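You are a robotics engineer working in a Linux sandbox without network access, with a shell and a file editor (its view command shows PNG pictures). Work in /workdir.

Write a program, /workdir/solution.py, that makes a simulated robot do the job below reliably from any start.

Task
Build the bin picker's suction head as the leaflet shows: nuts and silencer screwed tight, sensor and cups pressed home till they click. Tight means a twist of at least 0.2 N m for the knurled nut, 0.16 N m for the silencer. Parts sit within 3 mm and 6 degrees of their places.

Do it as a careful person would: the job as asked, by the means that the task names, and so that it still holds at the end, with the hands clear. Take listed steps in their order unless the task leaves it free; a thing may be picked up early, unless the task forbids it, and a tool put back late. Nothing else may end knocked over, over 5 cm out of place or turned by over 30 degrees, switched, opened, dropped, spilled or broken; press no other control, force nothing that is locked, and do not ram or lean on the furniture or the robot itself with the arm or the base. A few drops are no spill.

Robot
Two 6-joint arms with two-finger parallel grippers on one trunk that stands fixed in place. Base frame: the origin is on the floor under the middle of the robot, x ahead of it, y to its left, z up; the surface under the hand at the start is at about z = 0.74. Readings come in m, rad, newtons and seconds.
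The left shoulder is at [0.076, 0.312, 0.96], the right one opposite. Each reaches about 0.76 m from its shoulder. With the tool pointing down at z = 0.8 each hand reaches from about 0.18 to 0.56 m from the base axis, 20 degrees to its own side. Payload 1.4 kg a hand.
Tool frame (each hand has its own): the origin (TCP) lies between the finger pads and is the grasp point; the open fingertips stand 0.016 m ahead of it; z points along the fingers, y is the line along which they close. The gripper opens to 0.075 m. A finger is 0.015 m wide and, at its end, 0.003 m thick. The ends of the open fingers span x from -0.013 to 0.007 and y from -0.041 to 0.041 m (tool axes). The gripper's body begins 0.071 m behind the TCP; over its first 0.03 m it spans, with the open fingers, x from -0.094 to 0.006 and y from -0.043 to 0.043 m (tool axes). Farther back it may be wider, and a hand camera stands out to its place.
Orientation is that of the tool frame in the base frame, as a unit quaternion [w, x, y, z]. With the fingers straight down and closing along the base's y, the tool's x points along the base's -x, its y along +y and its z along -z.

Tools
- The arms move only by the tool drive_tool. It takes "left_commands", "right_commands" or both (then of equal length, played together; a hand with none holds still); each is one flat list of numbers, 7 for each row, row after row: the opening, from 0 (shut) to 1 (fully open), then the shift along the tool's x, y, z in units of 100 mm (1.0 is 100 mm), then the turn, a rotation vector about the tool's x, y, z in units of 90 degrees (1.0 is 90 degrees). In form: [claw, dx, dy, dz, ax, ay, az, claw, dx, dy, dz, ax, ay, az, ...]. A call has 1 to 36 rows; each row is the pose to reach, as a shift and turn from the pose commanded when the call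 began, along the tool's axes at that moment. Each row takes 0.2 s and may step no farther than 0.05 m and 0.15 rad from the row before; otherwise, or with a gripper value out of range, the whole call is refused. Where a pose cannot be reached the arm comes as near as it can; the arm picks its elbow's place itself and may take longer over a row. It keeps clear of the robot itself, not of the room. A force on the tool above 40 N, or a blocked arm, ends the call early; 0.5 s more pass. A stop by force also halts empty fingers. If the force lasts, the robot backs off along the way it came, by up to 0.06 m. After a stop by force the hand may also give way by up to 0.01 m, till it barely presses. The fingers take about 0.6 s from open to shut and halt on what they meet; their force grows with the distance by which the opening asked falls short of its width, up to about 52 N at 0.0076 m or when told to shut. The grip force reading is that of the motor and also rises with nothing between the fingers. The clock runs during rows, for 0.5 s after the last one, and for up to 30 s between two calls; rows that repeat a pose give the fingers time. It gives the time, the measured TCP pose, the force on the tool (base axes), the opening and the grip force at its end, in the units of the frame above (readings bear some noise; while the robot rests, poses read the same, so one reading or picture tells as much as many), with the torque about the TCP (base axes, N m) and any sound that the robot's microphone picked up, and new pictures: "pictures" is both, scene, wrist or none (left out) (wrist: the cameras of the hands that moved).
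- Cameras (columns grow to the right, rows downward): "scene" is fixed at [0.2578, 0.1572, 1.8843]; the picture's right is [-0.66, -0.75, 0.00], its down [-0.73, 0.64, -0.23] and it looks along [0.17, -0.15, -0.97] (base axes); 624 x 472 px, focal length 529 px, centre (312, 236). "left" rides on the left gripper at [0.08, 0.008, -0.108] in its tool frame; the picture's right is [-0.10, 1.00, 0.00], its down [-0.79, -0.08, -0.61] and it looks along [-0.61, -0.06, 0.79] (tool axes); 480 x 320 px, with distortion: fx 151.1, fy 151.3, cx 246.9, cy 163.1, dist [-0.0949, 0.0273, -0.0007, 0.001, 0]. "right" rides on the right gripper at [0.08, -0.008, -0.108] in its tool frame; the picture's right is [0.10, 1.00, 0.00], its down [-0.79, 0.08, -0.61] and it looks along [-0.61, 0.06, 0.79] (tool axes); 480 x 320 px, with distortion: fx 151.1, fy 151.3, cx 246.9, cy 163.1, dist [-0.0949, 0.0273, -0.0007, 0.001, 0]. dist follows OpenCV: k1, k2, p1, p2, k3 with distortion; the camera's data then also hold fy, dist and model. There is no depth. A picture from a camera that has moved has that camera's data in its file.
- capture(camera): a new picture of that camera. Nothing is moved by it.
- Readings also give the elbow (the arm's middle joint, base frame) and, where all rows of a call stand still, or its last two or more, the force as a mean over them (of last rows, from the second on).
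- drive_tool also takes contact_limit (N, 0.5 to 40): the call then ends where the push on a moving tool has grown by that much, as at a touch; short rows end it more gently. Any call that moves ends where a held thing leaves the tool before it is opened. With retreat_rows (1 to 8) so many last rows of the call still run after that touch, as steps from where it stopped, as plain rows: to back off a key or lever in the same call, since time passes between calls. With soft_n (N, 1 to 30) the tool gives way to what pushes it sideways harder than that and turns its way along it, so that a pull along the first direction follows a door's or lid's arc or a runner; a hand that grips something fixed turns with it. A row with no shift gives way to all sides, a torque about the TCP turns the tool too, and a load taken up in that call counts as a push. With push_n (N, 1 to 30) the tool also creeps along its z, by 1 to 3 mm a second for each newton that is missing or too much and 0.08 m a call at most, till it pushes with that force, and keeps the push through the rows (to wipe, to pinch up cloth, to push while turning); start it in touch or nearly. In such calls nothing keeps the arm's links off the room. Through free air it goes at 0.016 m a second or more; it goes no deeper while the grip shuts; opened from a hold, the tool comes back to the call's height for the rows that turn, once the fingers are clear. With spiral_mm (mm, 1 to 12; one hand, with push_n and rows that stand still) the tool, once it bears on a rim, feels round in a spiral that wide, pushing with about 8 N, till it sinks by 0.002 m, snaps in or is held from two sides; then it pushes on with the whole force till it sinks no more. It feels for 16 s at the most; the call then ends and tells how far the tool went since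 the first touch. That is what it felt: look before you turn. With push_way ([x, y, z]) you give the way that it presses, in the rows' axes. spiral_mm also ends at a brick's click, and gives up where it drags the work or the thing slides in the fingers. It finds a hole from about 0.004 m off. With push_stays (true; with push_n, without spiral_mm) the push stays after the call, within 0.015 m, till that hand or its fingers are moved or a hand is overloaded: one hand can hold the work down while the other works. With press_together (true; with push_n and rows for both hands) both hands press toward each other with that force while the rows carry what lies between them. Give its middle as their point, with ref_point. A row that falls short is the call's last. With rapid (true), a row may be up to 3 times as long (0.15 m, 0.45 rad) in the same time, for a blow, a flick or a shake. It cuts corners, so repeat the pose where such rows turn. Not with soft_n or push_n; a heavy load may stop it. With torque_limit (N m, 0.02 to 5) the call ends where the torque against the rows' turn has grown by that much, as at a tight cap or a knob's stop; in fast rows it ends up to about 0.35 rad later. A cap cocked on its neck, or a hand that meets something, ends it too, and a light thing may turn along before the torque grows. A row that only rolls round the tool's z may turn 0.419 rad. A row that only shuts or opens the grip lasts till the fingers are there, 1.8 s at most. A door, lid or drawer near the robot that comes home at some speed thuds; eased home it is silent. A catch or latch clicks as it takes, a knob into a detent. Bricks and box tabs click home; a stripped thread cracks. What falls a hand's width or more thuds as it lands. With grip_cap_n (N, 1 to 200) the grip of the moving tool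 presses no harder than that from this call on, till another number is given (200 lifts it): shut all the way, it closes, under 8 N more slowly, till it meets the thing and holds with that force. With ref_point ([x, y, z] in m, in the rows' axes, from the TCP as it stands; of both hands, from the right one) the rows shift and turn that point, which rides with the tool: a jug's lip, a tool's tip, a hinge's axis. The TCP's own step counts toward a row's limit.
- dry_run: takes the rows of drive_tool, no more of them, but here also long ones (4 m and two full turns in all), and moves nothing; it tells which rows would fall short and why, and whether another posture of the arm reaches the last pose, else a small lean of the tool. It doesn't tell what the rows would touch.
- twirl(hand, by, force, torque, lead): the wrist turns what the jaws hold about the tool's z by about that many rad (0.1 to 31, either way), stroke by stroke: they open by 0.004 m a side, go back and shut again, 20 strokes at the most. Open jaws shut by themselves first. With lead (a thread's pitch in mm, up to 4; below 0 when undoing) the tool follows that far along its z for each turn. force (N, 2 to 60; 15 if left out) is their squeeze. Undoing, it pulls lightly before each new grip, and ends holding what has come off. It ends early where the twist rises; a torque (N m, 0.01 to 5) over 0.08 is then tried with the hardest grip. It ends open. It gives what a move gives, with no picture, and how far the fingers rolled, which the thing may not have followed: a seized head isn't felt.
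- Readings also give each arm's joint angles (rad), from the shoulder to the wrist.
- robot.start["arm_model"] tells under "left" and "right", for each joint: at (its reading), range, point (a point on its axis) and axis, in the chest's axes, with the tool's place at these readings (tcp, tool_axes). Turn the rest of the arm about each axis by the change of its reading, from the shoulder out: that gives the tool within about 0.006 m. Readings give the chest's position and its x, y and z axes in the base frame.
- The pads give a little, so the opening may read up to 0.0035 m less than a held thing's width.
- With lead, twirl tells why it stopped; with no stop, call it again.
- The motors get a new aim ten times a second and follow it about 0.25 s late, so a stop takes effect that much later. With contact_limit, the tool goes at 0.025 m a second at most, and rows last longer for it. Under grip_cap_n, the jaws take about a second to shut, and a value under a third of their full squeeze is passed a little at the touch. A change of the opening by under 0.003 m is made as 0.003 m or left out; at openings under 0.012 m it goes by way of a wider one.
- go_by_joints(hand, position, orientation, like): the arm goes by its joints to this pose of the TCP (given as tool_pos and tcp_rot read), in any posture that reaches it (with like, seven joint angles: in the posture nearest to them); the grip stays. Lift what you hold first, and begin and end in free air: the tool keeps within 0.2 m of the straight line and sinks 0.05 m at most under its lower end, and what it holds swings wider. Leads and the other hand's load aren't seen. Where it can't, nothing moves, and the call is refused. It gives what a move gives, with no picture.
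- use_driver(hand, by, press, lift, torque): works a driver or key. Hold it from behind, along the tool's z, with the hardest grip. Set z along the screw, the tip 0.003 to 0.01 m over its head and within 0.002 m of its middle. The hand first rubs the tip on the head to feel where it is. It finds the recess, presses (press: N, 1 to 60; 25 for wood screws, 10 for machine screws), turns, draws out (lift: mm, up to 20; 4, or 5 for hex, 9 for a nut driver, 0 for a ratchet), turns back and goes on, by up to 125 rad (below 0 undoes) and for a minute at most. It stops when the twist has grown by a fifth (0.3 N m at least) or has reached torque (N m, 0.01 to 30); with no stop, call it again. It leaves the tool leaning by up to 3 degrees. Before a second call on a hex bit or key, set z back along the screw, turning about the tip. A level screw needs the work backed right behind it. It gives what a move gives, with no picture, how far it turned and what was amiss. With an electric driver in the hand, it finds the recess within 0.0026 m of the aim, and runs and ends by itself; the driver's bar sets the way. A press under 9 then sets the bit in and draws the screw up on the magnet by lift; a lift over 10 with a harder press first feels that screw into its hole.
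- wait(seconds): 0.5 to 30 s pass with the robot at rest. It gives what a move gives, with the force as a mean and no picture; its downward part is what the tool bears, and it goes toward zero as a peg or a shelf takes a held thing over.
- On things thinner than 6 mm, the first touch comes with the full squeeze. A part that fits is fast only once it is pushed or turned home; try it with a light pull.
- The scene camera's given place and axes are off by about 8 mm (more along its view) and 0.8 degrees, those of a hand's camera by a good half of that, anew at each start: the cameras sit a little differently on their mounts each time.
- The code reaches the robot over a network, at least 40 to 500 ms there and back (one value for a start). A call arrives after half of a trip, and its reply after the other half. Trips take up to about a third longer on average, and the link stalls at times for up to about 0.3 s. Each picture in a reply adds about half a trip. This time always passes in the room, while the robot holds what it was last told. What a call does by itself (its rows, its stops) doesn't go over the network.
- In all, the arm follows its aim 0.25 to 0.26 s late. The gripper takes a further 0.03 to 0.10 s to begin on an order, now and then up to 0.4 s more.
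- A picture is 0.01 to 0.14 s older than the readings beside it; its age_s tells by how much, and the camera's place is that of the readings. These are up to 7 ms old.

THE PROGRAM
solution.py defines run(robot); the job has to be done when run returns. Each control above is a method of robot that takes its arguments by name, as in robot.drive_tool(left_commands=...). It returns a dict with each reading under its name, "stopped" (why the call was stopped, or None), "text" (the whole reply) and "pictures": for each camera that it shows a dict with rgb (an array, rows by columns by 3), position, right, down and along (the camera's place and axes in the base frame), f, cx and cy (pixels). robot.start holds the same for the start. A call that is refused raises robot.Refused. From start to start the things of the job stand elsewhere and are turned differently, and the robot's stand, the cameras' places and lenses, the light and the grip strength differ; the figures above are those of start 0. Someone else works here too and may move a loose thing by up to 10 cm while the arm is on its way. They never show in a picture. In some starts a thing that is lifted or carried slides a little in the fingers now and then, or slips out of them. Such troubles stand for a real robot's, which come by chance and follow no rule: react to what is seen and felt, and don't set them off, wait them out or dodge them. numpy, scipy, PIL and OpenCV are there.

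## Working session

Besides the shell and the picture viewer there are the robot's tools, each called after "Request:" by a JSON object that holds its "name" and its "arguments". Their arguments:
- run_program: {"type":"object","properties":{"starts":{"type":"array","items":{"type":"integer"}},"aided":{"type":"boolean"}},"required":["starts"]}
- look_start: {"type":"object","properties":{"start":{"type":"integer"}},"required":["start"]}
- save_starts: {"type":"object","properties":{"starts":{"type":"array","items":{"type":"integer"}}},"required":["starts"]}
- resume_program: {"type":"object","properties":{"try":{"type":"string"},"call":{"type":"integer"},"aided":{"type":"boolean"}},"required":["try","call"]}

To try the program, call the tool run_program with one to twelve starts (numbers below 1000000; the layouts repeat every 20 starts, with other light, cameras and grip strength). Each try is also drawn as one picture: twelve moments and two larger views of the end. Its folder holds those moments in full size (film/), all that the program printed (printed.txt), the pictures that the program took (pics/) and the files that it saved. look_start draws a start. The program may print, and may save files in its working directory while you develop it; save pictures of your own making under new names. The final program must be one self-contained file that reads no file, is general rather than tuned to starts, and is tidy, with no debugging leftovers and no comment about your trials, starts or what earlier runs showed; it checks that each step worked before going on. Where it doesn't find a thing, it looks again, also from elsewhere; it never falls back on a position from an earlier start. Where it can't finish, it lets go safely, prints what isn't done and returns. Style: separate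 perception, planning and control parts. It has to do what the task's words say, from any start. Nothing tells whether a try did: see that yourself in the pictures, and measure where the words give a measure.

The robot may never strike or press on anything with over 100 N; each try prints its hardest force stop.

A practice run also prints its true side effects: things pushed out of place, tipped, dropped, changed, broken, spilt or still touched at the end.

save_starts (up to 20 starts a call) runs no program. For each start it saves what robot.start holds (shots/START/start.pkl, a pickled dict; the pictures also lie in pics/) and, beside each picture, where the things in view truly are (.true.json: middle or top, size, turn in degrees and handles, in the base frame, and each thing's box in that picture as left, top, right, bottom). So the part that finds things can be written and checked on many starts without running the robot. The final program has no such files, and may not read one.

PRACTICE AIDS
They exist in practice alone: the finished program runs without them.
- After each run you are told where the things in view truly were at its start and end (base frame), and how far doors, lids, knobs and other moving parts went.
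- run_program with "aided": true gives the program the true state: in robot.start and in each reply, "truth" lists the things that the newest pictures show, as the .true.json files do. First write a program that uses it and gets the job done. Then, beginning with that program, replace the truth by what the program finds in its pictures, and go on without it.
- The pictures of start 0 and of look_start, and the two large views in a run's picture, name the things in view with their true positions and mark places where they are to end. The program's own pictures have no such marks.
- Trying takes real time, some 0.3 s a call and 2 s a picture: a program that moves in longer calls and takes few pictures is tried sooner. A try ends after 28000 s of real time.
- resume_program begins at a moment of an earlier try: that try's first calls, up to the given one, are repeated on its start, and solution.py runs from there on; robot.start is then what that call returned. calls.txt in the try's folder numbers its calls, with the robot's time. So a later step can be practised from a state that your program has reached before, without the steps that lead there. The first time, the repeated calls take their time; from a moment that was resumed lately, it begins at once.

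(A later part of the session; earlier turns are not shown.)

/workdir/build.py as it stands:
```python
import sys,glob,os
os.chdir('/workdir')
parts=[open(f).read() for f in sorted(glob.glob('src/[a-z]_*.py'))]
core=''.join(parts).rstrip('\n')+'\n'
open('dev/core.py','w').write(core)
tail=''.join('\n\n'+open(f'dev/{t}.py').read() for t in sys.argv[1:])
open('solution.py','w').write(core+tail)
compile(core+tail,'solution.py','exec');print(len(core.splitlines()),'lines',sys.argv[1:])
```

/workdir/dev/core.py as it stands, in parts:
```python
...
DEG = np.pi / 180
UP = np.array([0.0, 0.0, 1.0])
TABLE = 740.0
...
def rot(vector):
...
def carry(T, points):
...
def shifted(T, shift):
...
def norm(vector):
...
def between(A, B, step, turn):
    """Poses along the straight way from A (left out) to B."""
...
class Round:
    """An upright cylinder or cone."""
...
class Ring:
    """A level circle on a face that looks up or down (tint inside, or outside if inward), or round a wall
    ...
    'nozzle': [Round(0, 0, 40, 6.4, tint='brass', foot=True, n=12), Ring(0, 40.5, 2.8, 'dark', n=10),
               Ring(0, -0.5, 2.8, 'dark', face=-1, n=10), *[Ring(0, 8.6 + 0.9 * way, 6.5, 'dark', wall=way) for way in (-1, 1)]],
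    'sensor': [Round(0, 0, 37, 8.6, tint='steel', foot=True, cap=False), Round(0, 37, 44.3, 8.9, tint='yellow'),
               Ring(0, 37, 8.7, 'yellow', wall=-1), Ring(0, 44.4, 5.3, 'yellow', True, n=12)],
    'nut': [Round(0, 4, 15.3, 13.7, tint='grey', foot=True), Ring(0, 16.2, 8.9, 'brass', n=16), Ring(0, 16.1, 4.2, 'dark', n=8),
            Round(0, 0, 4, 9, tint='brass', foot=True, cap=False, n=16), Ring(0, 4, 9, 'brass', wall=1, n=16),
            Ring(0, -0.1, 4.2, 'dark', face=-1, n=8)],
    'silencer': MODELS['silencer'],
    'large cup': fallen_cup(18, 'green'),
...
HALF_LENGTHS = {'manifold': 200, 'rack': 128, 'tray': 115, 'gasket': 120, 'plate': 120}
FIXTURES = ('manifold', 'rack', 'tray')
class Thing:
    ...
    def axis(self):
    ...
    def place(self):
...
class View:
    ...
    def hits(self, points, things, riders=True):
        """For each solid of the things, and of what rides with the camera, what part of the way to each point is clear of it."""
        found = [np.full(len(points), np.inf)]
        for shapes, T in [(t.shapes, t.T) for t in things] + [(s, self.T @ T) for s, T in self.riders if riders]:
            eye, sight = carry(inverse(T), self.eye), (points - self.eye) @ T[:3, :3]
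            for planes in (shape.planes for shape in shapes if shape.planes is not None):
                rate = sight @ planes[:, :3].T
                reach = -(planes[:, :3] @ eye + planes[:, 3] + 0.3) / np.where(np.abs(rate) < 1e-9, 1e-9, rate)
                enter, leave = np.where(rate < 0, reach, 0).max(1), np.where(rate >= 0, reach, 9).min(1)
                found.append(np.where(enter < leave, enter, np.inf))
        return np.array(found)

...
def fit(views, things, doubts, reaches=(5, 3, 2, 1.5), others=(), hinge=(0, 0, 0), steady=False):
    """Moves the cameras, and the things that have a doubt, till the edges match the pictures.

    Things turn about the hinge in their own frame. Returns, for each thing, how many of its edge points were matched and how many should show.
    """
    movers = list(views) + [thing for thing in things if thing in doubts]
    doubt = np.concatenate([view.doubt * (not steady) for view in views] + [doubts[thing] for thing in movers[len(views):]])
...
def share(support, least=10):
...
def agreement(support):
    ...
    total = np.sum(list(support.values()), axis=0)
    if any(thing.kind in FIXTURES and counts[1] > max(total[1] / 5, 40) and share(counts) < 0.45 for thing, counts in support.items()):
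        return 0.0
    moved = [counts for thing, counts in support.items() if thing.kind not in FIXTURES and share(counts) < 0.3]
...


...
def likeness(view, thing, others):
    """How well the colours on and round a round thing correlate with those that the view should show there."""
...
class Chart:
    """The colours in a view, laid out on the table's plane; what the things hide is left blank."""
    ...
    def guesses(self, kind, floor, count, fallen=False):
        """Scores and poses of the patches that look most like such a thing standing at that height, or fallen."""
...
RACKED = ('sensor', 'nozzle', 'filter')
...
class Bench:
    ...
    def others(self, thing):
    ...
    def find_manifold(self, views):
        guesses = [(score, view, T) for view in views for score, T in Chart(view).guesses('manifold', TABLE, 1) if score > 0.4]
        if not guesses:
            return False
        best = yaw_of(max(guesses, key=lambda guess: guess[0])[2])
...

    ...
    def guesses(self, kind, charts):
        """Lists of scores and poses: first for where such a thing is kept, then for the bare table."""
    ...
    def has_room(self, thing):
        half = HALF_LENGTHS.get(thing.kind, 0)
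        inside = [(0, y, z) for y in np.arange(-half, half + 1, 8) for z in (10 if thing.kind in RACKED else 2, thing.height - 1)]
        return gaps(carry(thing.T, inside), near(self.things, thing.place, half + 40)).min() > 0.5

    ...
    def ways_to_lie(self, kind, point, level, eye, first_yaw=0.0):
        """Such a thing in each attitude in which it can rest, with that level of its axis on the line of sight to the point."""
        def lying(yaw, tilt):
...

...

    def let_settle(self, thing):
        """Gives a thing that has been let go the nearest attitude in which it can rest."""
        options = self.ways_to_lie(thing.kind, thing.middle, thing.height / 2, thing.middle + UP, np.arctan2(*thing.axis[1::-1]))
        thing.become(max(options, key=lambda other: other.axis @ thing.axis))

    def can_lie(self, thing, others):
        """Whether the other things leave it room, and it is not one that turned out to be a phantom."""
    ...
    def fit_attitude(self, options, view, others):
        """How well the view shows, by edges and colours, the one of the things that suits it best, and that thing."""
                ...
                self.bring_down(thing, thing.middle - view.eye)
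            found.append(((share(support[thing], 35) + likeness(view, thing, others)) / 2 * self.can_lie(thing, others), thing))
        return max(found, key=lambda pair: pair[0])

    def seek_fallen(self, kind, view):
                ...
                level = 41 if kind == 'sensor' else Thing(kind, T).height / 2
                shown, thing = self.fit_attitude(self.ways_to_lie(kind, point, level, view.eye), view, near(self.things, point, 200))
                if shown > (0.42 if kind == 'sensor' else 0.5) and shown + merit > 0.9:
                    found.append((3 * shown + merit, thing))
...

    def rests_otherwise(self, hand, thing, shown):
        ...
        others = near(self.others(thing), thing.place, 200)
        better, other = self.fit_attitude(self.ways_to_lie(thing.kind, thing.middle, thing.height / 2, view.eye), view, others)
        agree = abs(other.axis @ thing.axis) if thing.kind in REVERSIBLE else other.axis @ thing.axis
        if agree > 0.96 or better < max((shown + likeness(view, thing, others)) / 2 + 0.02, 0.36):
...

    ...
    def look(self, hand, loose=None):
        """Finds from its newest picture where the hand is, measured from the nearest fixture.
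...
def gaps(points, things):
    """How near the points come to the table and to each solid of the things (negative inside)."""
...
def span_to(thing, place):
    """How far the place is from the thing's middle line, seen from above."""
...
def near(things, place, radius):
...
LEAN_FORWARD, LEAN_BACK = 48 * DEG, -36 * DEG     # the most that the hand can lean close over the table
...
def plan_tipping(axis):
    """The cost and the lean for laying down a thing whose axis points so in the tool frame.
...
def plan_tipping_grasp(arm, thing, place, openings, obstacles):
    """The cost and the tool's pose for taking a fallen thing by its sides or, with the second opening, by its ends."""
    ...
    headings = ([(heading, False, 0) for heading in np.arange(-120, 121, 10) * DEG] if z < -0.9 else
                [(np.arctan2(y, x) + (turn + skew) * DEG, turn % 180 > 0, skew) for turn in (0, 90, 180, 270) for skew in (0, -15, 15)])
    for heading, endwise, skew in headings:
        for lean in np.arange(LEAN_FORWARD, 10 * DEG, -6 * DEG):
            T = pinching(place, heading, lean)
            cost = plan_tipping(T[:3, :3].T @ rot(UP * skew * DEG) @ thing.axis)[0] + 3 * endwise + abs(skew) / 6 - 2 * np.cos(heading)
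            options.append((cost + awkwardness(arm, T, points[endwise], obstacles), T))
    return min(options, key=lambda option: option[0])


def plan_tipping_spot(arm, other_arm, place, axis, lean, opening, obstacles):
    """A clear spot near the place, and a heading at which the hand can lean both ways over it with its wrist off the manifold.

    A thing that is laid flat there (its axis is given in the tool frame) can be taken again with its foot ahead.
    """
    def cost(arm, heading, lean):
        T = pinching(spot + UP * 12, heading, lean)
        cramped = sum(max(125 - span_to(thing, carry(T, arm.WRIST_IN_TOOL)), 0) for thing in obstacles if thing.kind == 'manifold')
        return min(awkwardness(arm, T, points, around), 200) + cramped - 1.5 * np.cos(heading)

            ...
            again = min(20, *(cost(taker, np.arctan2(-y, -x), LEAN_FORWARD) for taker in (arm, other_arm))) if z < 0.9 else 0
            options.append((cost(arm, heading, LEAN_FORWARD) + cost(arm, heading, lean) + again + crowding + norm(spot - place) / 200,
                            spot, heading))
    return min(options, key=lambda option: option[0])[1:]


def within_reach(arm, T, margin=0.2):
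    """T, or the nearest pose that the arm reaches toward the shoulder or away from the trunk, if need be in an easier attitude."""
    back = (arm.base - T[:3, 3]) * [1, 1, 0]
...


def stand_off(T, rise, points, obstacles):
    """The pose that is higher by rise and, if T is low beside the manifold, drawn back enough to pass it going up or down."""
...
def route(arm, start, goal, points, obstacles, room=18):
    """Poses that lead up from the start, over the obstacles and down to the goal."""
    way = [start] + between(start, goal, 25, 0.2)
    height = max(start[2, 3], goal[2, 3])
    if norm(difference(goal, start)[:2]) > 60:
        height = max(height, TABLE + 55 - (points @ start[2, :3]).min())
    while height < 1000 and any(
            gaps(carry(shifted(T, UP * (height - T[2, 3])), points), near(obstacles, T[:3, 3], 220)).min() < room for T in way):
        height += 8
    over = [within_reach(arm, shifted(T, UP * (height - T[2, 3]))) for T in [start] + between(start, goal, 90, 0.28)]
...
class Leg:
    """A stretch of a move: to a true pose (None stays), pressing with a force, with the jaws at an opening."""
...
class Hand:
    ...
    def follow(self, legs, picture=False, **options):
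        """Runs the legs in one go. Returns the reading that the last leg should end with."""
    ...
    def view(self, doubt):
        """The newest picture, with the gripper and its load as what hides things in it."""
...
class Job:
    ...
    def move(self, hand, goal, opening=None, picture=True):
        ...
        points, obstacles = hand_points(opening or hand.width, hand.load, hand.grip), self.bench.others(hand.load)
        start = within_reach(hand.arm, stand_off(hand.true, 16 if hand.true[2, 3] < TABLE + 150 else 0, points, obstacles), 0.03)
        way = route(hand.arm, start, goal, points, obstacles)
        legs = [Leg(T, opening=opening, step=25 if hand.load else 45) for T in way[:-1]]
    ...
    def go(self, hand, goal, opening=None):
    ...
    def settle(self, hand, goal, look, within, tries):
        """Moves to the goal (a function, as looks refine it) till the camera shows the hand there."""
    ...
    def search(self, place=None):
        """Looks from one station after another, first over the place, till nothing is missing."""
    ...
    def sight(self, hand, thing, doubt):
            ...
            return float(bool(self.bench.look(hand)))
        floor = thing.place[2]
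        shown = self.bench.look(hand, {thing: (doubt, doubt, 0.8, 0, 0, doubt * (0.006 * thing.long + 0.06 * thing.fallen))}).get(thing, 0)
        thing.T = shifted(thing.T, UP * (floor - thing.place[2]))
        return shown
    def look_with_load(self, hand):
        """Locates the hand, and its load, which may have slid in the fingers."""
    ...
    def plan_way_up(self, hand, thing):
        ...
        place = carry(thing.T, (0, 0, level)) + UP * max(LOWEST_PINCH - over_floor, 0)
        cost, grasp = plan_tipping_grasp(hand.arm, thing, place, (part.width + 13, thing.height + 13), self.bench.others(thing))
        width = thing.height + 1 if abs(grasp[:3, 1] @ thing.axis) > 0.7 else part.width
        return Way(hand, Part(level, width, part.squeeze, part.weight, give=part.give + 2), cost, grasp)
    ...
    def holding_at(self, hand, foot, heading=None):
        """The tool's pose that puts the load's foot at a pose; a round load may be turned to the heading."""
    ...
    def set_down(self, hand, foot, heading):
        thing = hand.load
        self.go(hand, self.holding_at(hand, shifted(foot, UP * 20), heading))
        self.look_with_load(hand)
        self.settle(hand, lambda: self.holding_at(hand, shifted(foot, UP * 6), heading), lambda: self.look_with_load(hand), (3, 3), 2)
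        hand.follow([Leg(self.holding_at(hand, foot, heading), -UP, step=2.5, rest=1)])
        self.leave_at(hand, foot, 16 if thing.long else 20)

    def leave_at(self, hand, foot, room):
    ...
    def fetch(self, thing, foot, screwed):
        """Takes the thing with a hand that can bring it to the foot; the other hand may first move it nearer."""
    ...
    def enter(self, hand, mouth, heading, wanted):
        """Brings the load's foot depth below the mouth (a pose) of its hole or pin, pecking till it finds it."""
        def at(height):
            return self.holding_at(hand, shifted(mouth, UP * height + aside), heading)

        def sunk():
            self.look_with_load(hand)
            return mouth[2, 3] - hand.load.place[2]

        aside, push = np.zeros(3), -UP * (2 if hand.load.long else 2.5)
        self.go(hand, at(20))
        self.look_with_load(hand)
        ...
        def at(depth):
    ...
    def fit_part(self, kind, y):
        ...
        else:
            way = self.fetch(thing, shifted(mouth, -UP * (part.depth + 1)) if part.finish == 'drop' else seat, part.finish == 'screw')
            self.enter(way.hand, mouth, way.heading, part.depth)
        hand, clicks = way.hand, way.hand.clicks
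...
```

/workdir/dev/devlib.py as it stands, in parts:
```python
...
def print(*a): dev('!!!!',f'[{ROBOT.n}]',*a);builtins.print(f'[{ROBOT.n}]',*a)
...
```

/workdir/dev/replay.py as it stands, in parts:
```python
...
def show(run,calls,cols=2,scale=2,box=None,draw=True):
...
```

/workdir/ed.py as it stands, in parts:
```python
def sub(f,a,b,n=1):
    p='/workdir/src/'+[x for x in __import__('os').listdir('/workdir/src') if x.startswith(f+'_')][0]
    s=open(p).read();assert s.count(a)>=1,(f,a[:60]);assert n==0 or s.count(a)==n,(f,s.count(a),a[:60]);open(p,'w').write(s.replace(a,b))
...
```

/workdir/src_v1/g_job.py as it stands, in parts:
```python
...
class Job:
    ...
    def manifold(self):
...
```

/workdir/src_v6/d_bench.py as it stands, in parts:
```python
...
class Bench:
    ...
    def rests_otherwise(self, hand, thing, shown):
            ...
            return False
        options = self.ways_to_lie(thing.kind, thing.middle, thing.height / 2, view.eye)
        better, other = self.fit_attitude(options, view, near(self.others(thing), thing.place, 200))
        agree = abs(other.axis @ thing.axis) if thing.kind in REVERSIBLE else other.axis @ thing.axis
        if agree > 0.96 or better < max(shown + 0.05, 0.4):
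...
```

```bash
cd /workdir && cat > /tmp/e1.py <<'E'
import sys; sys.path.insert(0,'/workdir')
from ed import *
sub('b','''               Ring(0, -0.5, 2.8, 'dark', face=-1, n=10), *[Ring(0, 8.6 + 0.9 * way, 6.5, 'dark', wall=way) for way in (-1, 1)]],
''','''               Ring(0, -0.5, 2.8, 'dark', face=-1, n=10),
               *[Ring(0, 8.6 + 0.9 * way, 6.5, 'dark', wall=way) for way in (-1, 1)]],
''')
sub('b','''    'nut': [Round(0, 4, 15.3, 13.7, tint='grey', foot=True), Ring(0, 16.2, 8.9, 'brass', n=16), Ring(0, 16.1, 4.2, 'dark', n=8),
            Round(0, 0, 4, 9, tint='brass', foot=True, cap=False, n=16), Ring(0, 4, 9, 'brass', wall=1, n=16),
            Ring(0, -0.1, 4.2, 'dark', face=-1, n=8)],
''','''    'nut': [Round(0, 4, 15.3, 13.7, tint='grey', foot=True), Ring(0, 16.2, 8.9, 'brass', n=16),
            Ring(0, 16.1, 4.2, 'dark', n=8), Round(0, 0, 4, 9, tint='brass', foot=True, cap=False, n=16),
            Ring(0, 4, 9, 'brass', wall=1, n=16), Ring(0, -0.1, 4.2, 'dark', face=-1, n=8)],
''')
sub('c','''"""For each solid of the things, and of what rides with the camera, what part of the way to each point is clear of it."""''',
'''"""For each solid of the things and of the camera's riders, what part of the way to each point is clear of it."""''')
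sub('c','''    Things turn about the hinge in their own frame. Returns, for each thing, how many of its edge points were matched and how many should show.
''','''    Things turn about the hinge in their own frame. Returns, for each thing, how many of its edge points
    were matched and how many should show.
''')
sub('c','''    if any(thing.kind in FIXTURES and counts[1] > max(total[1] / 5, 40) and share(counts) < 0.45 for thing, counts in support.items()):
''','''    fixed = [counts for thing, counts in support.items() if thing.kind in FIXTURES]
    if any(counts[1] > max(total[1] / 5, 40) and share(counts) < 0.45 for counts in fixed):
''')
sub('d','''        guesses = [(score, view, T) for view in views for score, T in Chart(view).guesses('manifold', TABLE, 1) if score > 0.4]
''','''        guesses = [(score, view, T) for view in views
                   for score, T in Chart(view).guesses('manifold', TABLE, 1) if score > 0.4]
''')
sub('d','''        half = HALF_LENGTHS.get(thing.kind, 0)
        inside = [(0, y, z) for y in np.arange(-half, half + 1, 8) for z in (10 if thing.kind in RACKED else 2, thing.height - 1)]
''','''        half, levels = HALF_LENGTHS.get(thing.kind, 0), (10 if thing.kind in RACKED else 2, thing.height - 1)
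        inside = [(0, y, z) for y in np.arange(-half, half + 1, 8) for z in levels]
''')
sub('d','''"""Such a thing in each attitude in which it can rest, with that level of its axis on the line of sight to the point."""''',
'''"""Such a thing in each attitude in which it can rest, with that level of its axis in line with the point."""''')
sub('d','''        options = self.ways_to_lie(thing.kind, thing.middle, thing.height / 2, thing.middle + UP, np.arctan2(*thing.axis[1::-1]))
''','''        yaw = np.arctan2(thing.axis[1], thing.axis[0])
        options = self.ways_to_lie(thing.kind, thing.middle, thing.height / 2, thing.middle + UP, yaw)
''')
sub('d','''            found.append(((share(support[thing], 35) + likeness(view, thing, others)) / 2 * self.can_lie(thing, others), thing))
''','''            shown = (share(support[thing], 35) + likeness(view, thing, others)) / 2
            found.append((shown * self.can_lie(thing, others), thing))
''')
sub('d','''                shown, thing = self.fit_attitude(self.ways_to_lie(kind, point, level, view.eye), view, near(self.things, point, 200))
''','''                options = self.ways_to_lie(kind, point, level, view.eye)
                shown, thing = self.fit_attitude(options, view, near(self.things, point, 200))
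''')
sub('d','''        better, other = self.fit_attitude(self.ways_to_lie(thing.kind, thing.middle, thing.height / 2, view.eye), view, others)
''','''        options = self.ways_to_lie(thing.kind, thing.middle, thing.height / 2, view.eye)
        better, other = self.fit_attitude(options, view, others)
''')
sub('e','''                [(np.arctan2(y, x) + (turn + skew) * DEG, turn % 180 > 0, skew) for turn in (0, 90, 180, 270) for skew in (0, -15, 15)])
''','''                [(np.arctan2(y, x) + (turn + skew) * DEG, turn % 180 > 0, skew)
                 for turn in (0, 90, 180, 270) for skew in (0, -15, 15)])
''')
sub('e','''            cost = plan_tipping(T[:3, :3].T @ rot(UP * skew * DEG) @ thing.axis)[0] + 3 * endwise + abs(skew) / 6 - 2 * np.cos(heading)
''','''            cost = plan_tipping(T[:3, :3].T @ rot(UP * skew * DEG) @ thing.axis)[0]
            cost += 3 * endwise + abs(skew) / 6 - 2 * np.cos(heading)
''')
sub('e','''"""A clear spot near the place, and a heading at which the hand can lean both ways over it with its wrist off the manifold.
''','''"""A clear spot near the place, and a heading at which the hand can lean both ways over it, clear of the manifold.
''')
sub('e','''        cramped = sum(max(125 - span_to(thing, carry(T, arm.WRIST_IN_TOOL)), 0) for thing in obstacles if thing.kind == 'manifold')
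''','''        wrist = carry(T, arm.WRIST_IN_TOOL)
        cramped = sum(max(125 - span_to(thing, wrist), 0) for thing in obstacles if thing.kind == 'manifold')
''')
sub('e','''            options.append((cost(arm, heading, LEAN_FORWARD) + cost(arm, heading, lean) + again + crowding + norm(spot - place) / 200,
                            spot, heading))
''','''            both_ways = cost(arm, heading, LEAN_FORWARD) + cost(arm, heading, lean)
            options.append((both_ways + again + crowding + norm(spot - place) / 200, spot, heading))
''')
sub('e','''"""T, or the nearest pose that the arm reaches toward the shoulder or away from the trunk, if need be in an easier attitude."""''',
'''"""T, or the nearest pose in reach toward the shoulder or away from the trunk, if need be in an easier attitude."""''')
sub('e','''    way = [start] + between(start, goal, 25, 0.2)
    height =''','''    def gap(T):
        return gaps(carry(shifted(T, UP * (height - T[2, 3])), points), near(obstacles, T[:3, 3], 220)).min()

    way = [start] + between(start, goal, 25, 0.2)
    height =''')
sub('e','''    while height < 1000 and any(
            gaps(carry(shifted(T, UP * (height - T[2, 3])), points), near(obstacles, T[:3, 3], 220)).min() < room for T in way):
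''','''    while height < 1000 and any(gap(T) < room for T in way):
''')
sub('g','''        start = within_reach(hand.arm, stand_off(hand.true, 16 if hand.true[2, 3] < TABLE + 150 else 0, points, obstacles), 0.03)
''','''        rise = 16 if hand.true[2, 3] < TABLE + 150 else 0
        start = within_reach(hand.arm, stand_off(hand.true, rise, points, obstacles), 0.03)
''')
sub('g','''        floor = thing.place[2]
        shown = self.bench.look(hand, {thing: (doubt, doubt, 0.8, 0, 0, doubt * (0.006 * thing.long + 0.06 * thing.fallen))}).get(thing, 0)
''','''        floor, turn = thing.place[2], doubt * (0.006 * thing.long + 0.06 * thing.fallen)
        shown = self.bench.look(hand, {thing: (doubt, doubt, 0.8, 0, 0, turn)}).get(thing, 0)
''')
sub('g','''        cost, grasp = plan_tipping_grasp(hand.arm, thing, place, (part.width + 13, thing.height + 13), self.bench.others(thing))
''','''        openings = part.width + 13, thing.height + 13
        cost, grasp = plan_tipping_grasp(hand.arm, thing, place, openings, self.bench.others(thing))
''')
sub('g','''        thing = hand.load
        self.go(hand, self.holding_at(hand, shifted(foot, UP * 20), heading))
        self.look_with_load(hand)
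        self.settle(hand, lambda: self.holding_at(hand, shifted(foot, UP * 6), heading), lambda: self.look_with_load(hand), (3, 3), 2)
        hand.follow([Leg(self.holding_at(hand, foot, heading), -UP, step=2.5, rest=1)])
        self.leave_at(hand, foot, 16 if thing.long else 20)
''','''        def at(height):
            return self.holding_at(hand, shifted(foot, UP * height), heading)

        self.go(hand, at(20))
        self.look_with_load(hand)
        self.settle(hand, lambda: at(6), lambda: self.look_with_load(hand), (3, 3), 2)
        hand.follow([Leg(at(0), -UP, step=2.5, rest=1)])
        self.leave_at(hand, foot, 16 if hand.load.long else 20)
''')
sub('g','''            way = self.fetch(thing, shifted(mouth, -UP * (part.depth + 1)) if part.finish == 'drop' else seat, part.finish == 'screw')
''','''            foot = shifted(mouth, -UP * (part.depth + 1)) if part.finish == 'drop' else seat
            way = self.fetch(thing, foot, part.finish == 'screw')
''')
E
python3 /tmp/e1.py && awk 'length>120' src/*.py | wc -l && awk 'length>126' src/*.py | wc -l && python3 build.py devlib
```

```text
32
0
2008 lines ['devlib']
```

Request:
{"name": "run_program", "arguments": {"starts": [190,191,192,193,194,195,196,197,198,199,200,201], "aided": true}}

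```text
start 190: the program ran to its end; ended at 1388 s after 406 calls; force stops 0; side effects: none; picture: runs/057_start190/film.png
truly, at the start (base frame, m): filter cartridge middle [0.476, -0.18, 0.757], turned -90.0 degrees; filter cartridge middle [0.476, -0.264, 0.757], turned -90.0 degrees; filter cartridge middle [0.476, -0.306, 0.757], turned -90.0 degrees; filter cartridge middle [0.476, -0.39, 0.757], turned -90.0 degrees; ejector nozzle middle [0.476, -0.222, 0.764], turned -90.0 degrees; gasket middle [0.581, -0.305, 0.756], turned -90.0 degrees; cup plate middle [0.581, 0.405, 0.769], turned -90.0 degrees; knurled nut middle [0.41, 0.049, 0.748], turned -75.0 degrees; knurled nut middle [0.492, 0.157, 0.748], turned -123.0 degrees; silencer middle [0.478, -0.027, 0.758], turned -58.0 degrees; proximity sensor middle [0.476, -0.348, 0.766], turned -90.0 degrees; large suction cup middle [0.476, 0.478, 0.763], turned -90.0 degrees; small suction cup middle [0.476, 0.416, 0.763], turned -90.0 degrees; small suction cup middle [0.476, 0.292, 0.763], turned -90.0 degrees; large suction cup middle [0.476, 0.354, 0.763], turned -90.0 degrees
truly, at the end (base frame, m): gasket middle [0.565, 0.05, 0.806], turned -90.0 degrees; cup plate middle [0.566, 0.051, 0.823], turned -90.0 degrees; knurled nut middle [0.566, -0.054, 0.832], turned -120.0 degrees; knurled nut middle [0.566, 0.154, 0.832], turned -145.0 degrees; silencer middle [0.566, 0.21, 0.822], turned -30.0 degrees; proximity sensor middle [0.566, -0.11, 0.81], turned -63.0 degrees; large suction cup middle [0.566, 0.111, 0.845], turned -163.0 degrees; small suction cup middle [0.566, 0.071, 0.845], turned -151.0 degrees; small suction cup middle [0.566, 0.031, 0.845], turned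 -117.0 degrees; large suction cup middle [0.566, -0.009, 0.845], turned -150.0 degrees
[406] The suction head is built.

start 191: the program ran to its end; ended at 1166 s after 383 calls; force stops 0; side effects: none; picture: runs/057_start191/film.png
truly, at the start (base frame, m): filter cartridge middle [0.476, -0.18, 0.757], turned -90.0 degrees; filter cartridge middle [0.476, -0.264, 0.757], turned -90.0 degrees; filter cartridge middle [0.476, -0.306, 0.757], turned -90.0 degrees; filter cartridge middle [0.476, -0.39, 0.757], turned -90.0 degrees; ejector nozzle middle [0.476, -0.222, 0.764], turned -90.0 degrees; gasket middle [0.581, -0.305, 0.756], turned -90.0 degrees; cup plate middle [0.581, 0.405, 0.769], turned -90.0 degrees; knurled nut middle [0.444, 0.072, 0.748], turned -70.0 degrees; knurled nut middle [0.383, 0.099, 0.748], turned -64.0 degrees; silencer middle [0.428, -0.005, 0.758], turned -125.0 degrees; proximity sensor middle [0.476, -0.348, 0.766], turned -90.0 degrees; large suction cup middle [0.476, 0.478, 0.763], turned -90.0 degrees; small suction cup middle [0.476, 0.416, 0.763], turned -90.0 degrees; small suction cup middle [0.476, 0.292, 0.763], turned -90.0 degrees; large suction cup middle [0.476, 0.354, 0.763], turned -90.0 degrees
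truly, at the end (base frame, m): gasket middle [0.565, 0.049, 0.806], turned -90.0 degrees; cup plate middle [0.566, 0.049, 0.823], turned -90.0 degrees; knurled nut middle [0.566, -0.054, 0.832], turned -114.0 degrees; knurled nut middle [0.566, 0.154, 0.832], turned -71.0 degrees; silencer middle [0.566, 0.21, 0.822], turned -96.0 degrees; proximity sensor middle [0.566, -0.11, 0.81], turned -62.0 degrees; large suction cup middle [0.565, 0.109, 0.845], turned -154.0 degrees; small suction cup middle [0.565, 0.069, 0.845], turned -141.0 degrees; small suction cup middle [0.566, 0.029, 0.845], turned -117.0 degrees; large suction cup middle [0.566, -0.011, 0.845], turned -150.0 degrees
[383] The suction head is built.

start 192: the program ran to its end; ended at 1187 s after 377 calls; force stops 0; side effects: none; picture: runs/057_start192/film.png
truly, at the start (base frame, m): filter cartridge middle [0.476, -0.18, 0.757], turned -90.0 degrees; filter cartridge middle [0.476, -0.264, 0.757], turned -90.0 degrees; filter cartridge middle [0.476, -0.306, 0.757], turned -90.0 degrees; filter cartridge middle [0.476, -0.39, 0.757], turned -90.0 degrees; ejector nozzle middle [0.476, -0.222, 0.764], turned -90.0 degrees; gasket middle [0.581, -0.305, 0.756], turned -90.0 degrees; cup plate middle [0.581, 0.405, 0.769], turned -90.0 degrees; knurled nut middle [0.448, 0.015, 0.748], turned -95.0 degrees; knurled nut middle [0.496, 0.087, 0.748], turned -124.0 degrees; silencer middle [0.372, -0.026, 0.758], turned -105.0 degrees; proximity sensor middle [0.476, -0.348, 0.766], turned -90.0 degrees; large suction cup middle [0.476, 0.478, 0.763], turned -90.0 degrees; small suction cup middle [0.476, 0.416, 0.763], turned -90.0 degrees; small suction cup middle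 [0.476, 0.292, 0.763], turned -90.0 degrees; large suction cup middle [0.476, 0.354, 0.763], turned -90.0 degrees
truly, at the end (base frame, m): gasket middle [0.565, 0.049, 0.806], turned -90.0 degrees; cup plate middle [0.566, 0.05, 0.823], turned -90.0 degrees; knurled nut middle [0.566, -0.054, 0.832], turned -129.0 degrees; knurled nut middle [0.566, 0.154, 0.832], turned -158.0 degrees; silencer middle [0.566, 0.21, 0.822], turned -68.0 degrees; proximity sensor middle [0.566, -0.11, 0.81], turned -63.0 degrees; large suction cup middle [0.566, 0.11, 0.845], turned -155.0 degrees; small suction cup middle [0.566, 0.07, 0.845], turned -139.0 degrees; small suction cup middle [0.566, 0.03, 0.845], turned -117.0 degrees; large suction cup middle [0.566, -0.01, 0.845], turned -148.0 degrees
[377] The suction head is built.

start 193: the program ran to its end; ended at 1209 s after 377 calls; force stops 0; side effects: none; picture: runs/057_start193/film.png
truly, at the start (base frame, m): filter cartridge middle [0.476, -0.18, 0.757], turned -90.0 degrees; filter cartridge middle [0.476, -0.264, 0.757], turned -90.0 degrees; filter cartridge middle [0.476, -0.306, 0.757], turned -90.0 degrees; filter cartridge middle [0.476, -0.39, 0.757], turned -90.0 degrees; ejector nozzle middle [0.476, -0.222, 0.764], turned -90.0 degrees; gasket middle [0.581, -0.305, 0.756], turned -90.0 degrees; cup plate middle [0.581, 0.405, 0.769], turned -90.0 degrees; knurled nut middle [0.452, 0.097, 0.748], turned -59.0 degrees; knurled nut middle [0.456, 0.222, 0.748], turned -84.0 degrees; silencer middle [0.486, -0.025, 0.758], turned -120.0 degrees; proximity sensor middle [0.476, -0.348, 0.766], turned -90.0 degrees; large suction cup middle [0.476, 0.478, 0.763], turned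 -90.0 degrees; small suction cup middle [0.476, 0.416, 0.763], turned -90.0 degrees; small suction cup middle [0.476, 0.292, 0.763], turned -90.0 degrees; large suction cup middle [0.476, 0.354, 0.763], turned -90.0 degrees
truly, at the end (base frame, m): gasket middle [0.566, 0.05, 0.806], turned -90.0 degrees; cup plate middle [0.566, 0.051, 0.823], turned -90.0 degrees; knurled nut middle [0.566, -0.054, 0.832], turned -104.0 degrees; knurled nut middle [0.566, 0.154, 0.832], turned -115.0 degrees; silencer middle [0.566, 0.21, 0.822], turned -93.0 degrees; proximity sensor middle [0.566, -0.11, 0.81], turned -63.0 degrees; large suction cup middle [0.566, 0.111, 0.845], turned -155.0 degrees; small suction cup middle [0.566, 0.071, 0.845], turned -140.0 degrees; small suction cup middle [0.566, 0.031, 0.845], turned -117.0 degrees; large suction cup middle [0.566, -0.009, 0.845], turned -150.0 degrees
[377] The suction head is built.

start 194: the program ran to its end; ended at 1261 s after 377 calls; force stops 0; side effects: none; picture: runs/057_start194/film.png
truly, at the start (base frame, m): filter cartridge middle [0.476, -0.18, 0.757], turned -90.0 degrees; filter cartridge middle [0.476, -0.264, 0.757], turned -90.0 degrees; filter cartridge middle [0.476, -0.306, 0.757], turned -90.0 degrees; filter cartridge middle [0.476, -0.39, 0.757], turned -90.0 degrees; ejector nozzle middle [0.476, -0.222, 0.764], turned -90.0 degrees; gasket middle [0.581, -0.305, 0.756], turned -90.0 degrees; cup plate middle [0.581, 0.405, 0.769], turned -90.0 degrees; knurled nut middle [0.482, 0.136, 0.748], turned -57.0 degrees; knurled nut middle [0.464, 0.083, 0.748], turned -113.0 degrees; silencer middle [0.503, -0.117, 0.758], turned -115.0 degrees; proximity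 sensor middle [0.476, -0.348, 0.766], turned -90.0 degrees; large suction cup middle [0.476, 0.478, 0.763], turned -90.0 degrees; small suction cup middle [0.476, 0.416, 0.763], turned -90.0 degrees; small suction cup middle [0.476, 0.292, 0.763], turned -90.0 degrees; large suction cup middle [0.476, 0.354, 0.763], turned -90.0 degrees
truly, at the end (base frame, m): gasket middle [0.566, 0.05, 0.806], turned -90.0 degrees; cup plate middle [0.565, 0.05, 0.823], turned -90.0 degrees; knurled nut middle [0.566, 0.154, 0.832], turned -77.0 degrees; knurled nut middle [0.566, -0.054, 0.832], turned -157.0 degrees; silencer middle [0.566, 0.21, 0.822], turned -82.0 degrees; proximity sensor middle [0.566, -0.11, 0.81], turned -63.0 degrees; large suction cup middle [0.565, 0.11, 0.845], turned -165.0 degrees; small suction cup middle [0.565, 0.07, 0.845], turned -151.0 degrees; small suction cup middle [0.565, 0.03, 0.845], turned -117.0 degrees; large suction cup middle [0.565, -0.01, 0.845], turned -149.0 degrees
[377] The suction head is built.

start 195: the program ran to its end; ended at 1145 s after 377 calls; force stops 0; side effects: none; picture: runs/057_start195/film.png
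truly, at the start (base frame, m): filter cartridge middle [0.476, -0.18, 0.757], turned -90.0 degrees; filter cartridge middle [0.476, -0.264, 0.757], turned -90.0 degrees; filter cartridge middle [0.476, -0.306, 0.757], turned -90.0 degrees; filter cartridge middle [0.476, -0.39, 0.757], turned -90.0 degrees; ejector nozzle middle [0.476, -0.222, 0.764], turned -90.0 degrees; gasket middle [0.581, -0.305, 0.756], turned -90.0 degrees; cup plate middle [0.581, 0.405, 0.769], turned -90.0 degrees; knurled nut middle [0.501, 0.071, 0.748], turned -74.0 degrees; knurled nut middle [0.447, 0.198, 0.748], turned -97.0 degrees; silencer middle [0.409, 0.03, 0.758], turned -78.0 degrees; proximity sensor middle [0.476, -0.348, 0.766], turned -90.0 degrees; large suction cup middle [0.476, 0.478, 0.763], turned -90.0 degrees; small suction cup middle [0.476, 0.416, 0.763], turned -90.0 degrees; small suction cup middle [0.476, 0.292, 0.763], turned -90.0 degrees; large suction cup middle [0.476, 0.354, 0.763], turned -90.0 degrees
truly, at the end (base frame, m): gasket middle [0.565, 0.049, 0.806], turned -90.0 degrees; cup plate middle [0.566, 0.05, 0.823], turned -90.0 degrees; knurled nut middle [0.566, -0.054, 0.832], turned -81.0 degrees; knurled nut middle [0.566, 0.154, 0.832], turned -120.0 degrees; silencer middle [0.566, 0.21, 0.822], turned -51.0 degrees; proximity sensor middle [0.566, -0.11, 0.81], turned -63.0 degrees; large suction cup middle [0.565, 0.11, 0.845], turned -164.0 degrees; small suction cup middle [0.565, 0.07, 0.845], turned -150.0 degrees; small suction cup middle [0.566, 0.03, 0.845], turned -117.0 degrees; large suction cup middle [0.566, -0.01, 0.845], turned -150.0 degrees
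[377] The suction head is built.

start 196: the program ran to its end; ended at 1420 s after 426 calls; force stops 0; side effects: none; picture: runs/057_start196/film.png
truly, at the start (base frame, m): filter cartridge middle [0.526, -0.23, 0.757], turned -90.0 degrees; filter cartridge middle [0.526, -0.314, 0.757], turned -90.0 degrees; filter cartridge middle [0.526, -0.356, 0.757], turned -90.0 degrees; filter cartridge middle [0.526, -0.44, 0.757], turned -90.0 degrees; ejector nozzle middle [0.526, -0.272, 0.764], turned -90.0 degrees; gasket middle [0.631, -0.355, 0.756], turned -90.0 degrees; cup plate middle [0.631, 0.355, 0.769], turned -90.0 degrees; knurled nut middle [0.477, 0.108, 0.748], turned -96.0 degrees; knurled nut middle [0.497, 0.057, 0.748], turned -103.0 degrees; silencer middle [0.57, -0.175, 0.758], turned -108.0 degrees; proximity sensor middle [0.526, -0.398, 0.766], turned -90.0 degrees; large suction cup middle [0.526, 0.428, 0.763], turned -90.0 degrees; small suction cup middle [0.526, 0.366, 0.763], turned -90.0 degrees; small suction cup middle [0.526, 0.242, 0.763], turned -90.0 degrees; large suction cup middle [0.526, 0.304, 0.763], turned -90.0 degrees
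truly, at the end (base frame, m): gasket middle [0.615, -0.001, 0.806], turned -90.0 degrees; cup plate middle [0.616, -0.001, 0.823], turned -90.0 degrees; knurled nut middle [0.616, 0.104, 0.832], turned -113.0 degrees; knurled nut middle [0.616, -0.104, 0.832], turned -149.0 degrees; silencer middle [0.616, 0.16, 0.822], turned -68.0 degrees; proximity sensor middle [0.616, -0.16, 0.81], turned -64.0 degrees; large suction cup middle [0.616, 0.059, 0.845], turned -150.0 degrees; small suction cup middle [0.616, 0.019, 0.845], turned -135.0 degrees; small suction cup middle [0.616, -0.021, 0.845], turned -113.0 degrees; large suction cup middle [0.616, -0.061, 0.845], turned -144.0 degrees
[426] The suction head is built.

start 197: the program ran to its end; ended at 1288 s after 371 calls; force stops 0; side effects: none; picture: runs/057_start197/film.png
truly, at the start (base frame, m): filter cartridge middle [0.476, -0.18, 0.757], turned -90.0 degrees; filter cartridge middle [0.476, -0.264, 0.757], turned -90.0 degrees; filter cartridge middle [0.476, -0.306, 0.757], turned -90.0 degrees; filter cartridge middle [0.477, -0.391, 0.757], turned -88.0 degrees; ejector nozzle middle [0.476, -0.222, 0.764], turned -90.0 degrees; gasket middle [0.581, -0.305, 0.756], turned -90.0 degrees; cup plate middle [0.581, 0.405, 0.769], turned -90.0 degrees; knurled nut middle [0.424, 0.041, 0.748], turned -118.0 degrees; knurled nut middle [0.394, 0.109, 0.748], turned -112.0 degrees; silencer middle [0.51, -0.122, 0.758], turned -65.0 degrees; proximity sensor middle [0.476, -0.348, 0.766], turned -90.0 degrees; large suction cup middle [0.476, 0.478, 0.763], turned -90.0 degrees; small suction cup middle [0.476, 0.416, 0.763], turned -90.0 degrees; small suction cup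 middle [0.476, 0.292, 0.763], turned -90.0 degrees; large suction cup middle [0.476, 0.354, 0.763], turned -90.0 degrees
truly, at the end (base frame, m): gasket middle [0.565, 0.05, 0.806], turned -90.0 degrees; cup plate middle [0.565, 0.051, 0.823], turned -90.0 degrees; knurled nut middle [0.566, -0.054, 0.832], turned -159.0 degrees; knurled nut middle [0.566, 0.154, 0.832], turned -123.0 degrees; silencer middle [0.566, 0.21, 0.822], turned -42.0 degrees; proximity sensor middle [0.566, -0.11, 0.81], turned -63.0 degrees; large suction cup middle [0.565, 0.111, 0.845], turned -154.0 degrees; small suction cup middle [0.565, 0.071, 0.845], turned -141.0 degrees; small suction cup middle [0.565, 0.031, 0.845], turned -117.0 degrees; large suction cup middle [0.565, -0.009, 0.845], turned -150.0 degrees
[371] The suction head is built.

start 198: the program ran to its end; ended at 1205 s after 366 calls; force stops 0; side effects: none; picture: runs/057_start198/film.png
truly, at the start (base frame, m): filter cartridge middle [0.476, -0.18, 0.757], turned -90.0 degrees; filter cartridge middle [0.476, -0.264, 0.757], turned -90.0 degrees; filter cartridge middle [0.476, -0.306, 0.757], turned -90.0 degrees; filter cartridge middle [0.476, -0.39, 0.757], turned -90.0 degrees; ejector nozzle middle [0.476, -0.222, 0.764], turned -90.0 degrees; gasket middle [0.581, -0.305, 0.756], turned -90.0 degrees; cup plate middle [0.581, 0.405, 0.769], turned -90.0 degrees; knurled nut middle [0.483, 0.067, 0.748], turned -110.0 degrees; knurled nut middle [0.428, 0.202, 0.748], turned -63.0 degrees; silencer middle [0.422, -0.085, 0.758], turned -72.0 degrees; proximity sensor middle [0.476, -0.348, 0.766], turned -90.0 degrees; large suction cup middle [0.476, 0.478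, 0.763], turned -90.0 degrees; small suction cup middle [0.476, 0.416, 0.763], turned -90.0 degrees; small suction cup middle [0.476, 0.292, 0.763], turned -90.0 degrees; large suction cup middle [0.476, 0.354, 0.763], turned -90.0 degrees
truly, at the end (base frame, m): gasket middle [0.565, 0.049, 0.806], turned -90.0 degrees; cup plate middle [0.566, 0.049, 0.823], turned -90.0 degrees; knurled nut middle [0.566, -0.054, 0.832], turned -152.0 degrees; knurled nut middle [0.566, 0.154, 0.832], turned -87.0 degrees; silencer middle [0.566, 0.21, 0.822], turned -35.0 degrees; proximity sensor middle [0.566, -0.11, 0.81], turned -63.0 degrees; large suction cup middle [0.566, 0.109, 0.845], turned -155.0 degrees; small suction cup middle [0.566, 0.069, 0.845], turned -119.0 degrees; small suction cup middle [0.566, 0.029, 0.845], turned -117.0 degrees; large suction cup middle [0.565, -0.011, 0.845], turned -149.0 degrees
[366] The suction head is built.

start 199: the program ran to its end; ended at 1176 s after 393 calls; force stops 0; side effects: none; picture: runs/057_start199/film.png
truly, at the start (base frame, m): filter cartridge middle [0.476, -0.18, 0.757], turned -90.0 degrees; filter cartridge middle [0.476, -0.264, 0.757], turned -90.0 degrees; filter cartridge middle [0.476, -0.306, 0.757], turned -90.0 degrees; filter cartridge middle [0.476, -0.39, 0.757], turned -90.0 degrees; ejector nozzle middle [0.476, -0.222, 0.764], turned -90.0 degrees; gasket middle [0.585, -0.305, 0.756], turned -92.0 degrees; cup plate middle [0.581, 0.405, 0.769], turned -90.0 degrees; knurled nut middle [0.46, 0.082, 0.748], turned -99.0 degrees; knurled nut middle [0.387, 0.125, 0.748], turned -98.0 degrees; silencer middle [0.441, -0.091, 0.758], turned -114.0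 degrees; proximity sensor middle [0.476, -0.348, 0.766], turned -90.0 degrees; large suction cup middle [0.476, 0.478, 0.763], turned -90.0 degrees; small suction cup middle [0.476, 0.416, 0.763], turned -90.0 degrees; small suction cup middle [0.476, 0.292, 0.763], turned -90.0 degrees; large suction cup middle [0.476, 0.354, 0.763], turned -90.0 degrees
truly, at the end (base frame, m): gasket middle [0.565, 0.05, 0.806], turned -90.0 degrees; cup plate middle [0.566, 0.049, 0.823], turned -90.0 degrees; knurled nut middle [0.566, -0.054, 0.832], turned -137.0 degrees; knurled nut middle [0.566, 0.154, 0.832], turned -106.0 degrees; silencer middle [0.566, 0.21, 0.822], turned -79.0 degrees; proximity sensor middle [0.566, -0.11, 0.81], turned -63.0 degrees; large suction cup middle [0.566, 0.109, 0.845], turned -165.0 degrees; small suction cup middle [0.566, 0.069, 0.845], turned -150.0 degrees; small suction cup middle [0.566, 0.029, 0.845], turned -117.0 degrees; large suction cup middle [0.566, -0.011, 0.845], turned -149.0 degrees
[393] The suction head is built.

start 200: the program ran to its end; ended at 1297 s after 392 calls; force stops 0; side effects: none; picture: runs/057_start200/film.png
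truly, at the start (base frame, m): filter cartridge middle [0.476, -0.18, 0.757], turned -90.0 degrees; filter cartridge middle [0.476, -0.264, 0.757], turned -90.0 degrees; filter cartridge middle [0.476, -0.306, 0.757], turned -90.0 degrees; filter cartridge middle [0.476, -0.39, 0.757], turned -90.0 degrees; ejector nozzle middle [0.476, -0.222, 0.764], turned -90.0 degrees; gasket middle [0.581, -0.305, 0.756], turned -90.0 degrees; cup plate middle [0.581, 0.405, 0.769], turned -90.0 degrees; knurled nut middle [0.474, 0.149, 0.748], turned -90.0 degrees; knurled nut middle [0.425, 0.202, 0.748], turned -63.0 degrees; silencer middle [0.431, -0.02, 0.758], turned -59.0 degrees; proximity sensor middle [0.476, -0.348, 0.766], turned -90.0 degrees; large suction cup middle [0.476, 0.478, 0.763], turned -90.0 degrees; small suction cup middle [0.476, 0.416, 0.763], turned -90.0 degrees; small suction cup middle [0.476, 0.292, 0.763], turned -90.0 degrees; large suction cup middle [0.476, 0.354, 0.763], turned -90.0 degrees
truly, at the end (base frame, m): gasket middle [0.565, 0.049, 0.806], turned -90.0 degrees; cup plate middle [0.566, 0.05, 0.823], turned -90.0 degrees; knurled nut middle [0.566, -0.054, 0.832], turned -136.0 degrees; knurled nut middle [0.566, 0.154, 0.832], turned -87.0 degrees; silencer middle [0.566, 0.21, 0.822], turned -28.0 degrees; proximity sensor middle [0.566, -0.11, 0.81], turned -62.0 degrees; large suction cup middle [0.566, 0.11, 0.845], turned -154.0 degrees; small suction cup middle [0.566, 0.07, 0.845], turned -141.0 degrees; small suction cup middle [0.566, 0.03, 0.845], turned -117.0 degrees; large suction cup middle [0.566, -0.01, 0.845], turned -150.0 degrees
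[392] The suction head is built.

start 201: the program ran to its end; ended at 1238 s after 369 calls; force stops 0; side effects: none; picture: runs/057_start201/film.png
truly, at the start (base frame, m): filter cartridge middle [0.476, -0.18, 0.757], turned -90.0 degrees; filter cartridge middle [0.476, -0.264, 0.757], turned -90.0 degrees; filter cartridge middle [0.476, -0.306, 0.757], turned -90.0 degrees; filter cartridge middle [0.476, -0.39, 0.757], turned -90.0 degrees; ejector nozzle middle [0.476, -0.222, 0.764], turned -90.0 degrees; gasket middle [0.581, -0.305, 0.756], turned -90.0 degrees; cup plate middle [0.581, 0.405, 0.769], turned -90.0 degrees; knurled nut middle [0.405, 0.077, 0.748], turned -57.0 degrees; knurled nut middle [0.473, 0.224, 0.748], turned -53.0 degrees; silencer middle [0.372, -0.047, 0.758], turned -90.0 degrees; proximity sensor middle [0.476, -0.348, 0.766], turned -90.0 degrees; large suction cup middle [0.476, 0.478, 0.763], turned -90.0 degrees; small suction cup middle [0.476, 0.416, 0.763], turned -90.0 degrees; small suction cup middle [0.476, 0.292, 0.763], turned -90.0 degrees; large suction cup middle [0.476, 0.354, 0.763], turned -90.0 degrees
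truly, at the end (base frame, m): gasket middle [0.565, 0.049, 0.806], turned -90.0 degrees; cup plate middle [0.566, 0.05, 0.823], turned -90.0 degrees; knurled nut middle [0.566, -0.054, 0.832], turned -103.0 degrees; knurled nut middle [0.566, 0.154, 0.832], turned -80.0 degrees; silencer middle [0.566, 0.21, 0.822], turned -58.0 degrees; proximity sensor middle [0.566, -0.11, 0.81], turned -62.0 degrees; large suction cup middle [0.565, 0.11, 0.845], turned -164.0 degrees; small suction cup middle [0.566, 0.07, 0.845], turned -151.0 degrees; small suction cup middle [0.566, 0.03, 0.845], turned -117.0 degrees; large suction cup middle [0.566, -0.01, 0.845], turned -148.0 degrees
[369] The suction head is built.
```

```bash
cd /workdir/dev && export OMP_NUM_THREADS=1 OPENBLAS_NUM_THREADS=1 && cat > u31.py <<'E'
import glob,pickle,numpy as np,sys,re
sys.path.insert(0,'/workdir/dev')
import core
for d in sorted(glob.glob('/workdir/runs/%s_start*'%sys.argv[1])):
    LOG=pickle.load(open(d+'/log.pkl','rb'))[0]
    s=int(d.split('start')[-1]);o=np.array([50,-50,0])*(s%20==16)
    last={}
    for l in LOG:
        T=l[2].get('truth') or []
        f=[(tuple((np.array(t['centre'])*1e3-o).round().astype(int).tolist()),t['tilt']) for t in T if t['name']=='filter cartridge']
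        if len(f)==4: last['f']=sorted(f,key=lambda x:x[0][1])
        f=[(tuple((np.array(t['centre'])*1e3-o).round().astype(int).tolist()),t['tilt']) for t in T if t['name']=='ejector nozzle']
        if f: last['n']=f
    tw=[];cur=[]
    for line in open(d+'/dev.txt'):
        m=re.search(r' tighten .*w=([\d.]+).*Mz=(-?[\d.]+)',line)
        if m: cur.append(float(m[2]))
        elif cur: tw.append(cur[-3:]);cur=[]
    F=max(np.linalg.norm(l[2][k+'_wrist_force']) for l in LOG for k in('left','right'))
    print(s,[c for c,t in last['f']],max(t for c,t in last['f']),last['n'],tw,round(F))
E
python3 u31.py 057
```

```text
190 [(566, -10, 801), (565, 29, 801), (566, 70, 801), (566, 110, 801)] 0 [((566, 210, 808), 0)] [[0.28, 0.35, 0.43], [0.27, 0.3, 0.41], [-0.01, 0.39]] 14
191 [(565, -10, 801), (566, 30, 801), (565, 69, 801), (566, 110, 801)] 0 [((566, 210, 808), 0)] [[0.02, 0.3, 0.43], [0.25, 0.38, 0.46], [-0.03, 0.33, 0.62]] 14
192 [(566, -10, 801), (565, 31, 801), (566, 70, 801), (566, 110, 801)] 0 [((566, 210, 808), 0)] [[0.28, 0.38, 0.4], [0.32, 0.35, 0.45], [0.24, 0.29, 0.4]] 15
193 [(566, -10, 801), (566, 29, 801), (565, 69, 801), (565, 109, 801)] 0 [((566, 210, 808), 0)] [[0.34, 0.38, 0.47], [0.35, 0.32, 0.35], [-0.01, 0.26, 0.75]] 14
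194 [(566, -11, 801), (566, 29, 801), (566, 70, 801), (565, 110, 801)] 0 [((566, 210, 808), 0)] [[-0.1, 0.36, 0.5], [0.32, 0.35, 0.47], [-0.1, 0.75]] 14
195 [(566, -10, 801), (566, 30, 801), (566, 70, 801), (566, 110, 801)] 0 [((566, 210, 808), 0)] [[0.24, 0.28, 0.4], [0.34, 0.35, 0.34], [0.26, 0.3, 0.38]] 12
196 [(565, -10, 801), (566, 29, 801), (565, 69, 801), (565, 109, 801)] 0 [((566, 210, 808), 0)] [[0.23, 0.27, 0.45], [0.33, 0.4, 0.44], [0.26, 0.27, 0.32]] 16
197 [(566, -10, 801), (566, 29, 801), (566, 70, 801), (566, 110, 801)] 0 [((566, 210, 808), 0)] [[0.3, 0.36, 0.46], [0.36, 0.37, 0.34], [0.3, 0.31, 0.38]] 13
198 [(566, -11, 801), (566, 29, 801), (565, 69, 801), (565, 110, 801)] 0 [((566, 210, 808), 0)] [[0.26, 0.32, 0.44], [0.27, 0.38, 0.49], [0.28, 0.27, 0.42]] 15
199 [(566, -10, 801), (566, 30, 801), (565, 69, 801), (566, 110, 801)] 0 [((566, 210, 808), 0)] [[0.07, 0.28, 0.42], [0.3, 0.39, 0.56], [0.26, 0.27, 0.42]] 16
200 [(566, -10, 801), (566, 29, 801), (566, 70, 801), (565, 110, 801)] 0 [((566, 210, 808), 0)] [[0.22, 0.3, 0.52], [0.3, 0.32, 0.41], [0.26, 0.31, 0.29]] 16
201 [(566, -10, 801), (566, 29, 801), (565, 69, 801), (566, 110, 801)] 0 [((566, 210, 808), 0)] [[0.37, 0.34, 0.39], [0.32, 0.32, 0.38], [-0.02, 0.21, 0.4]] 15
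```

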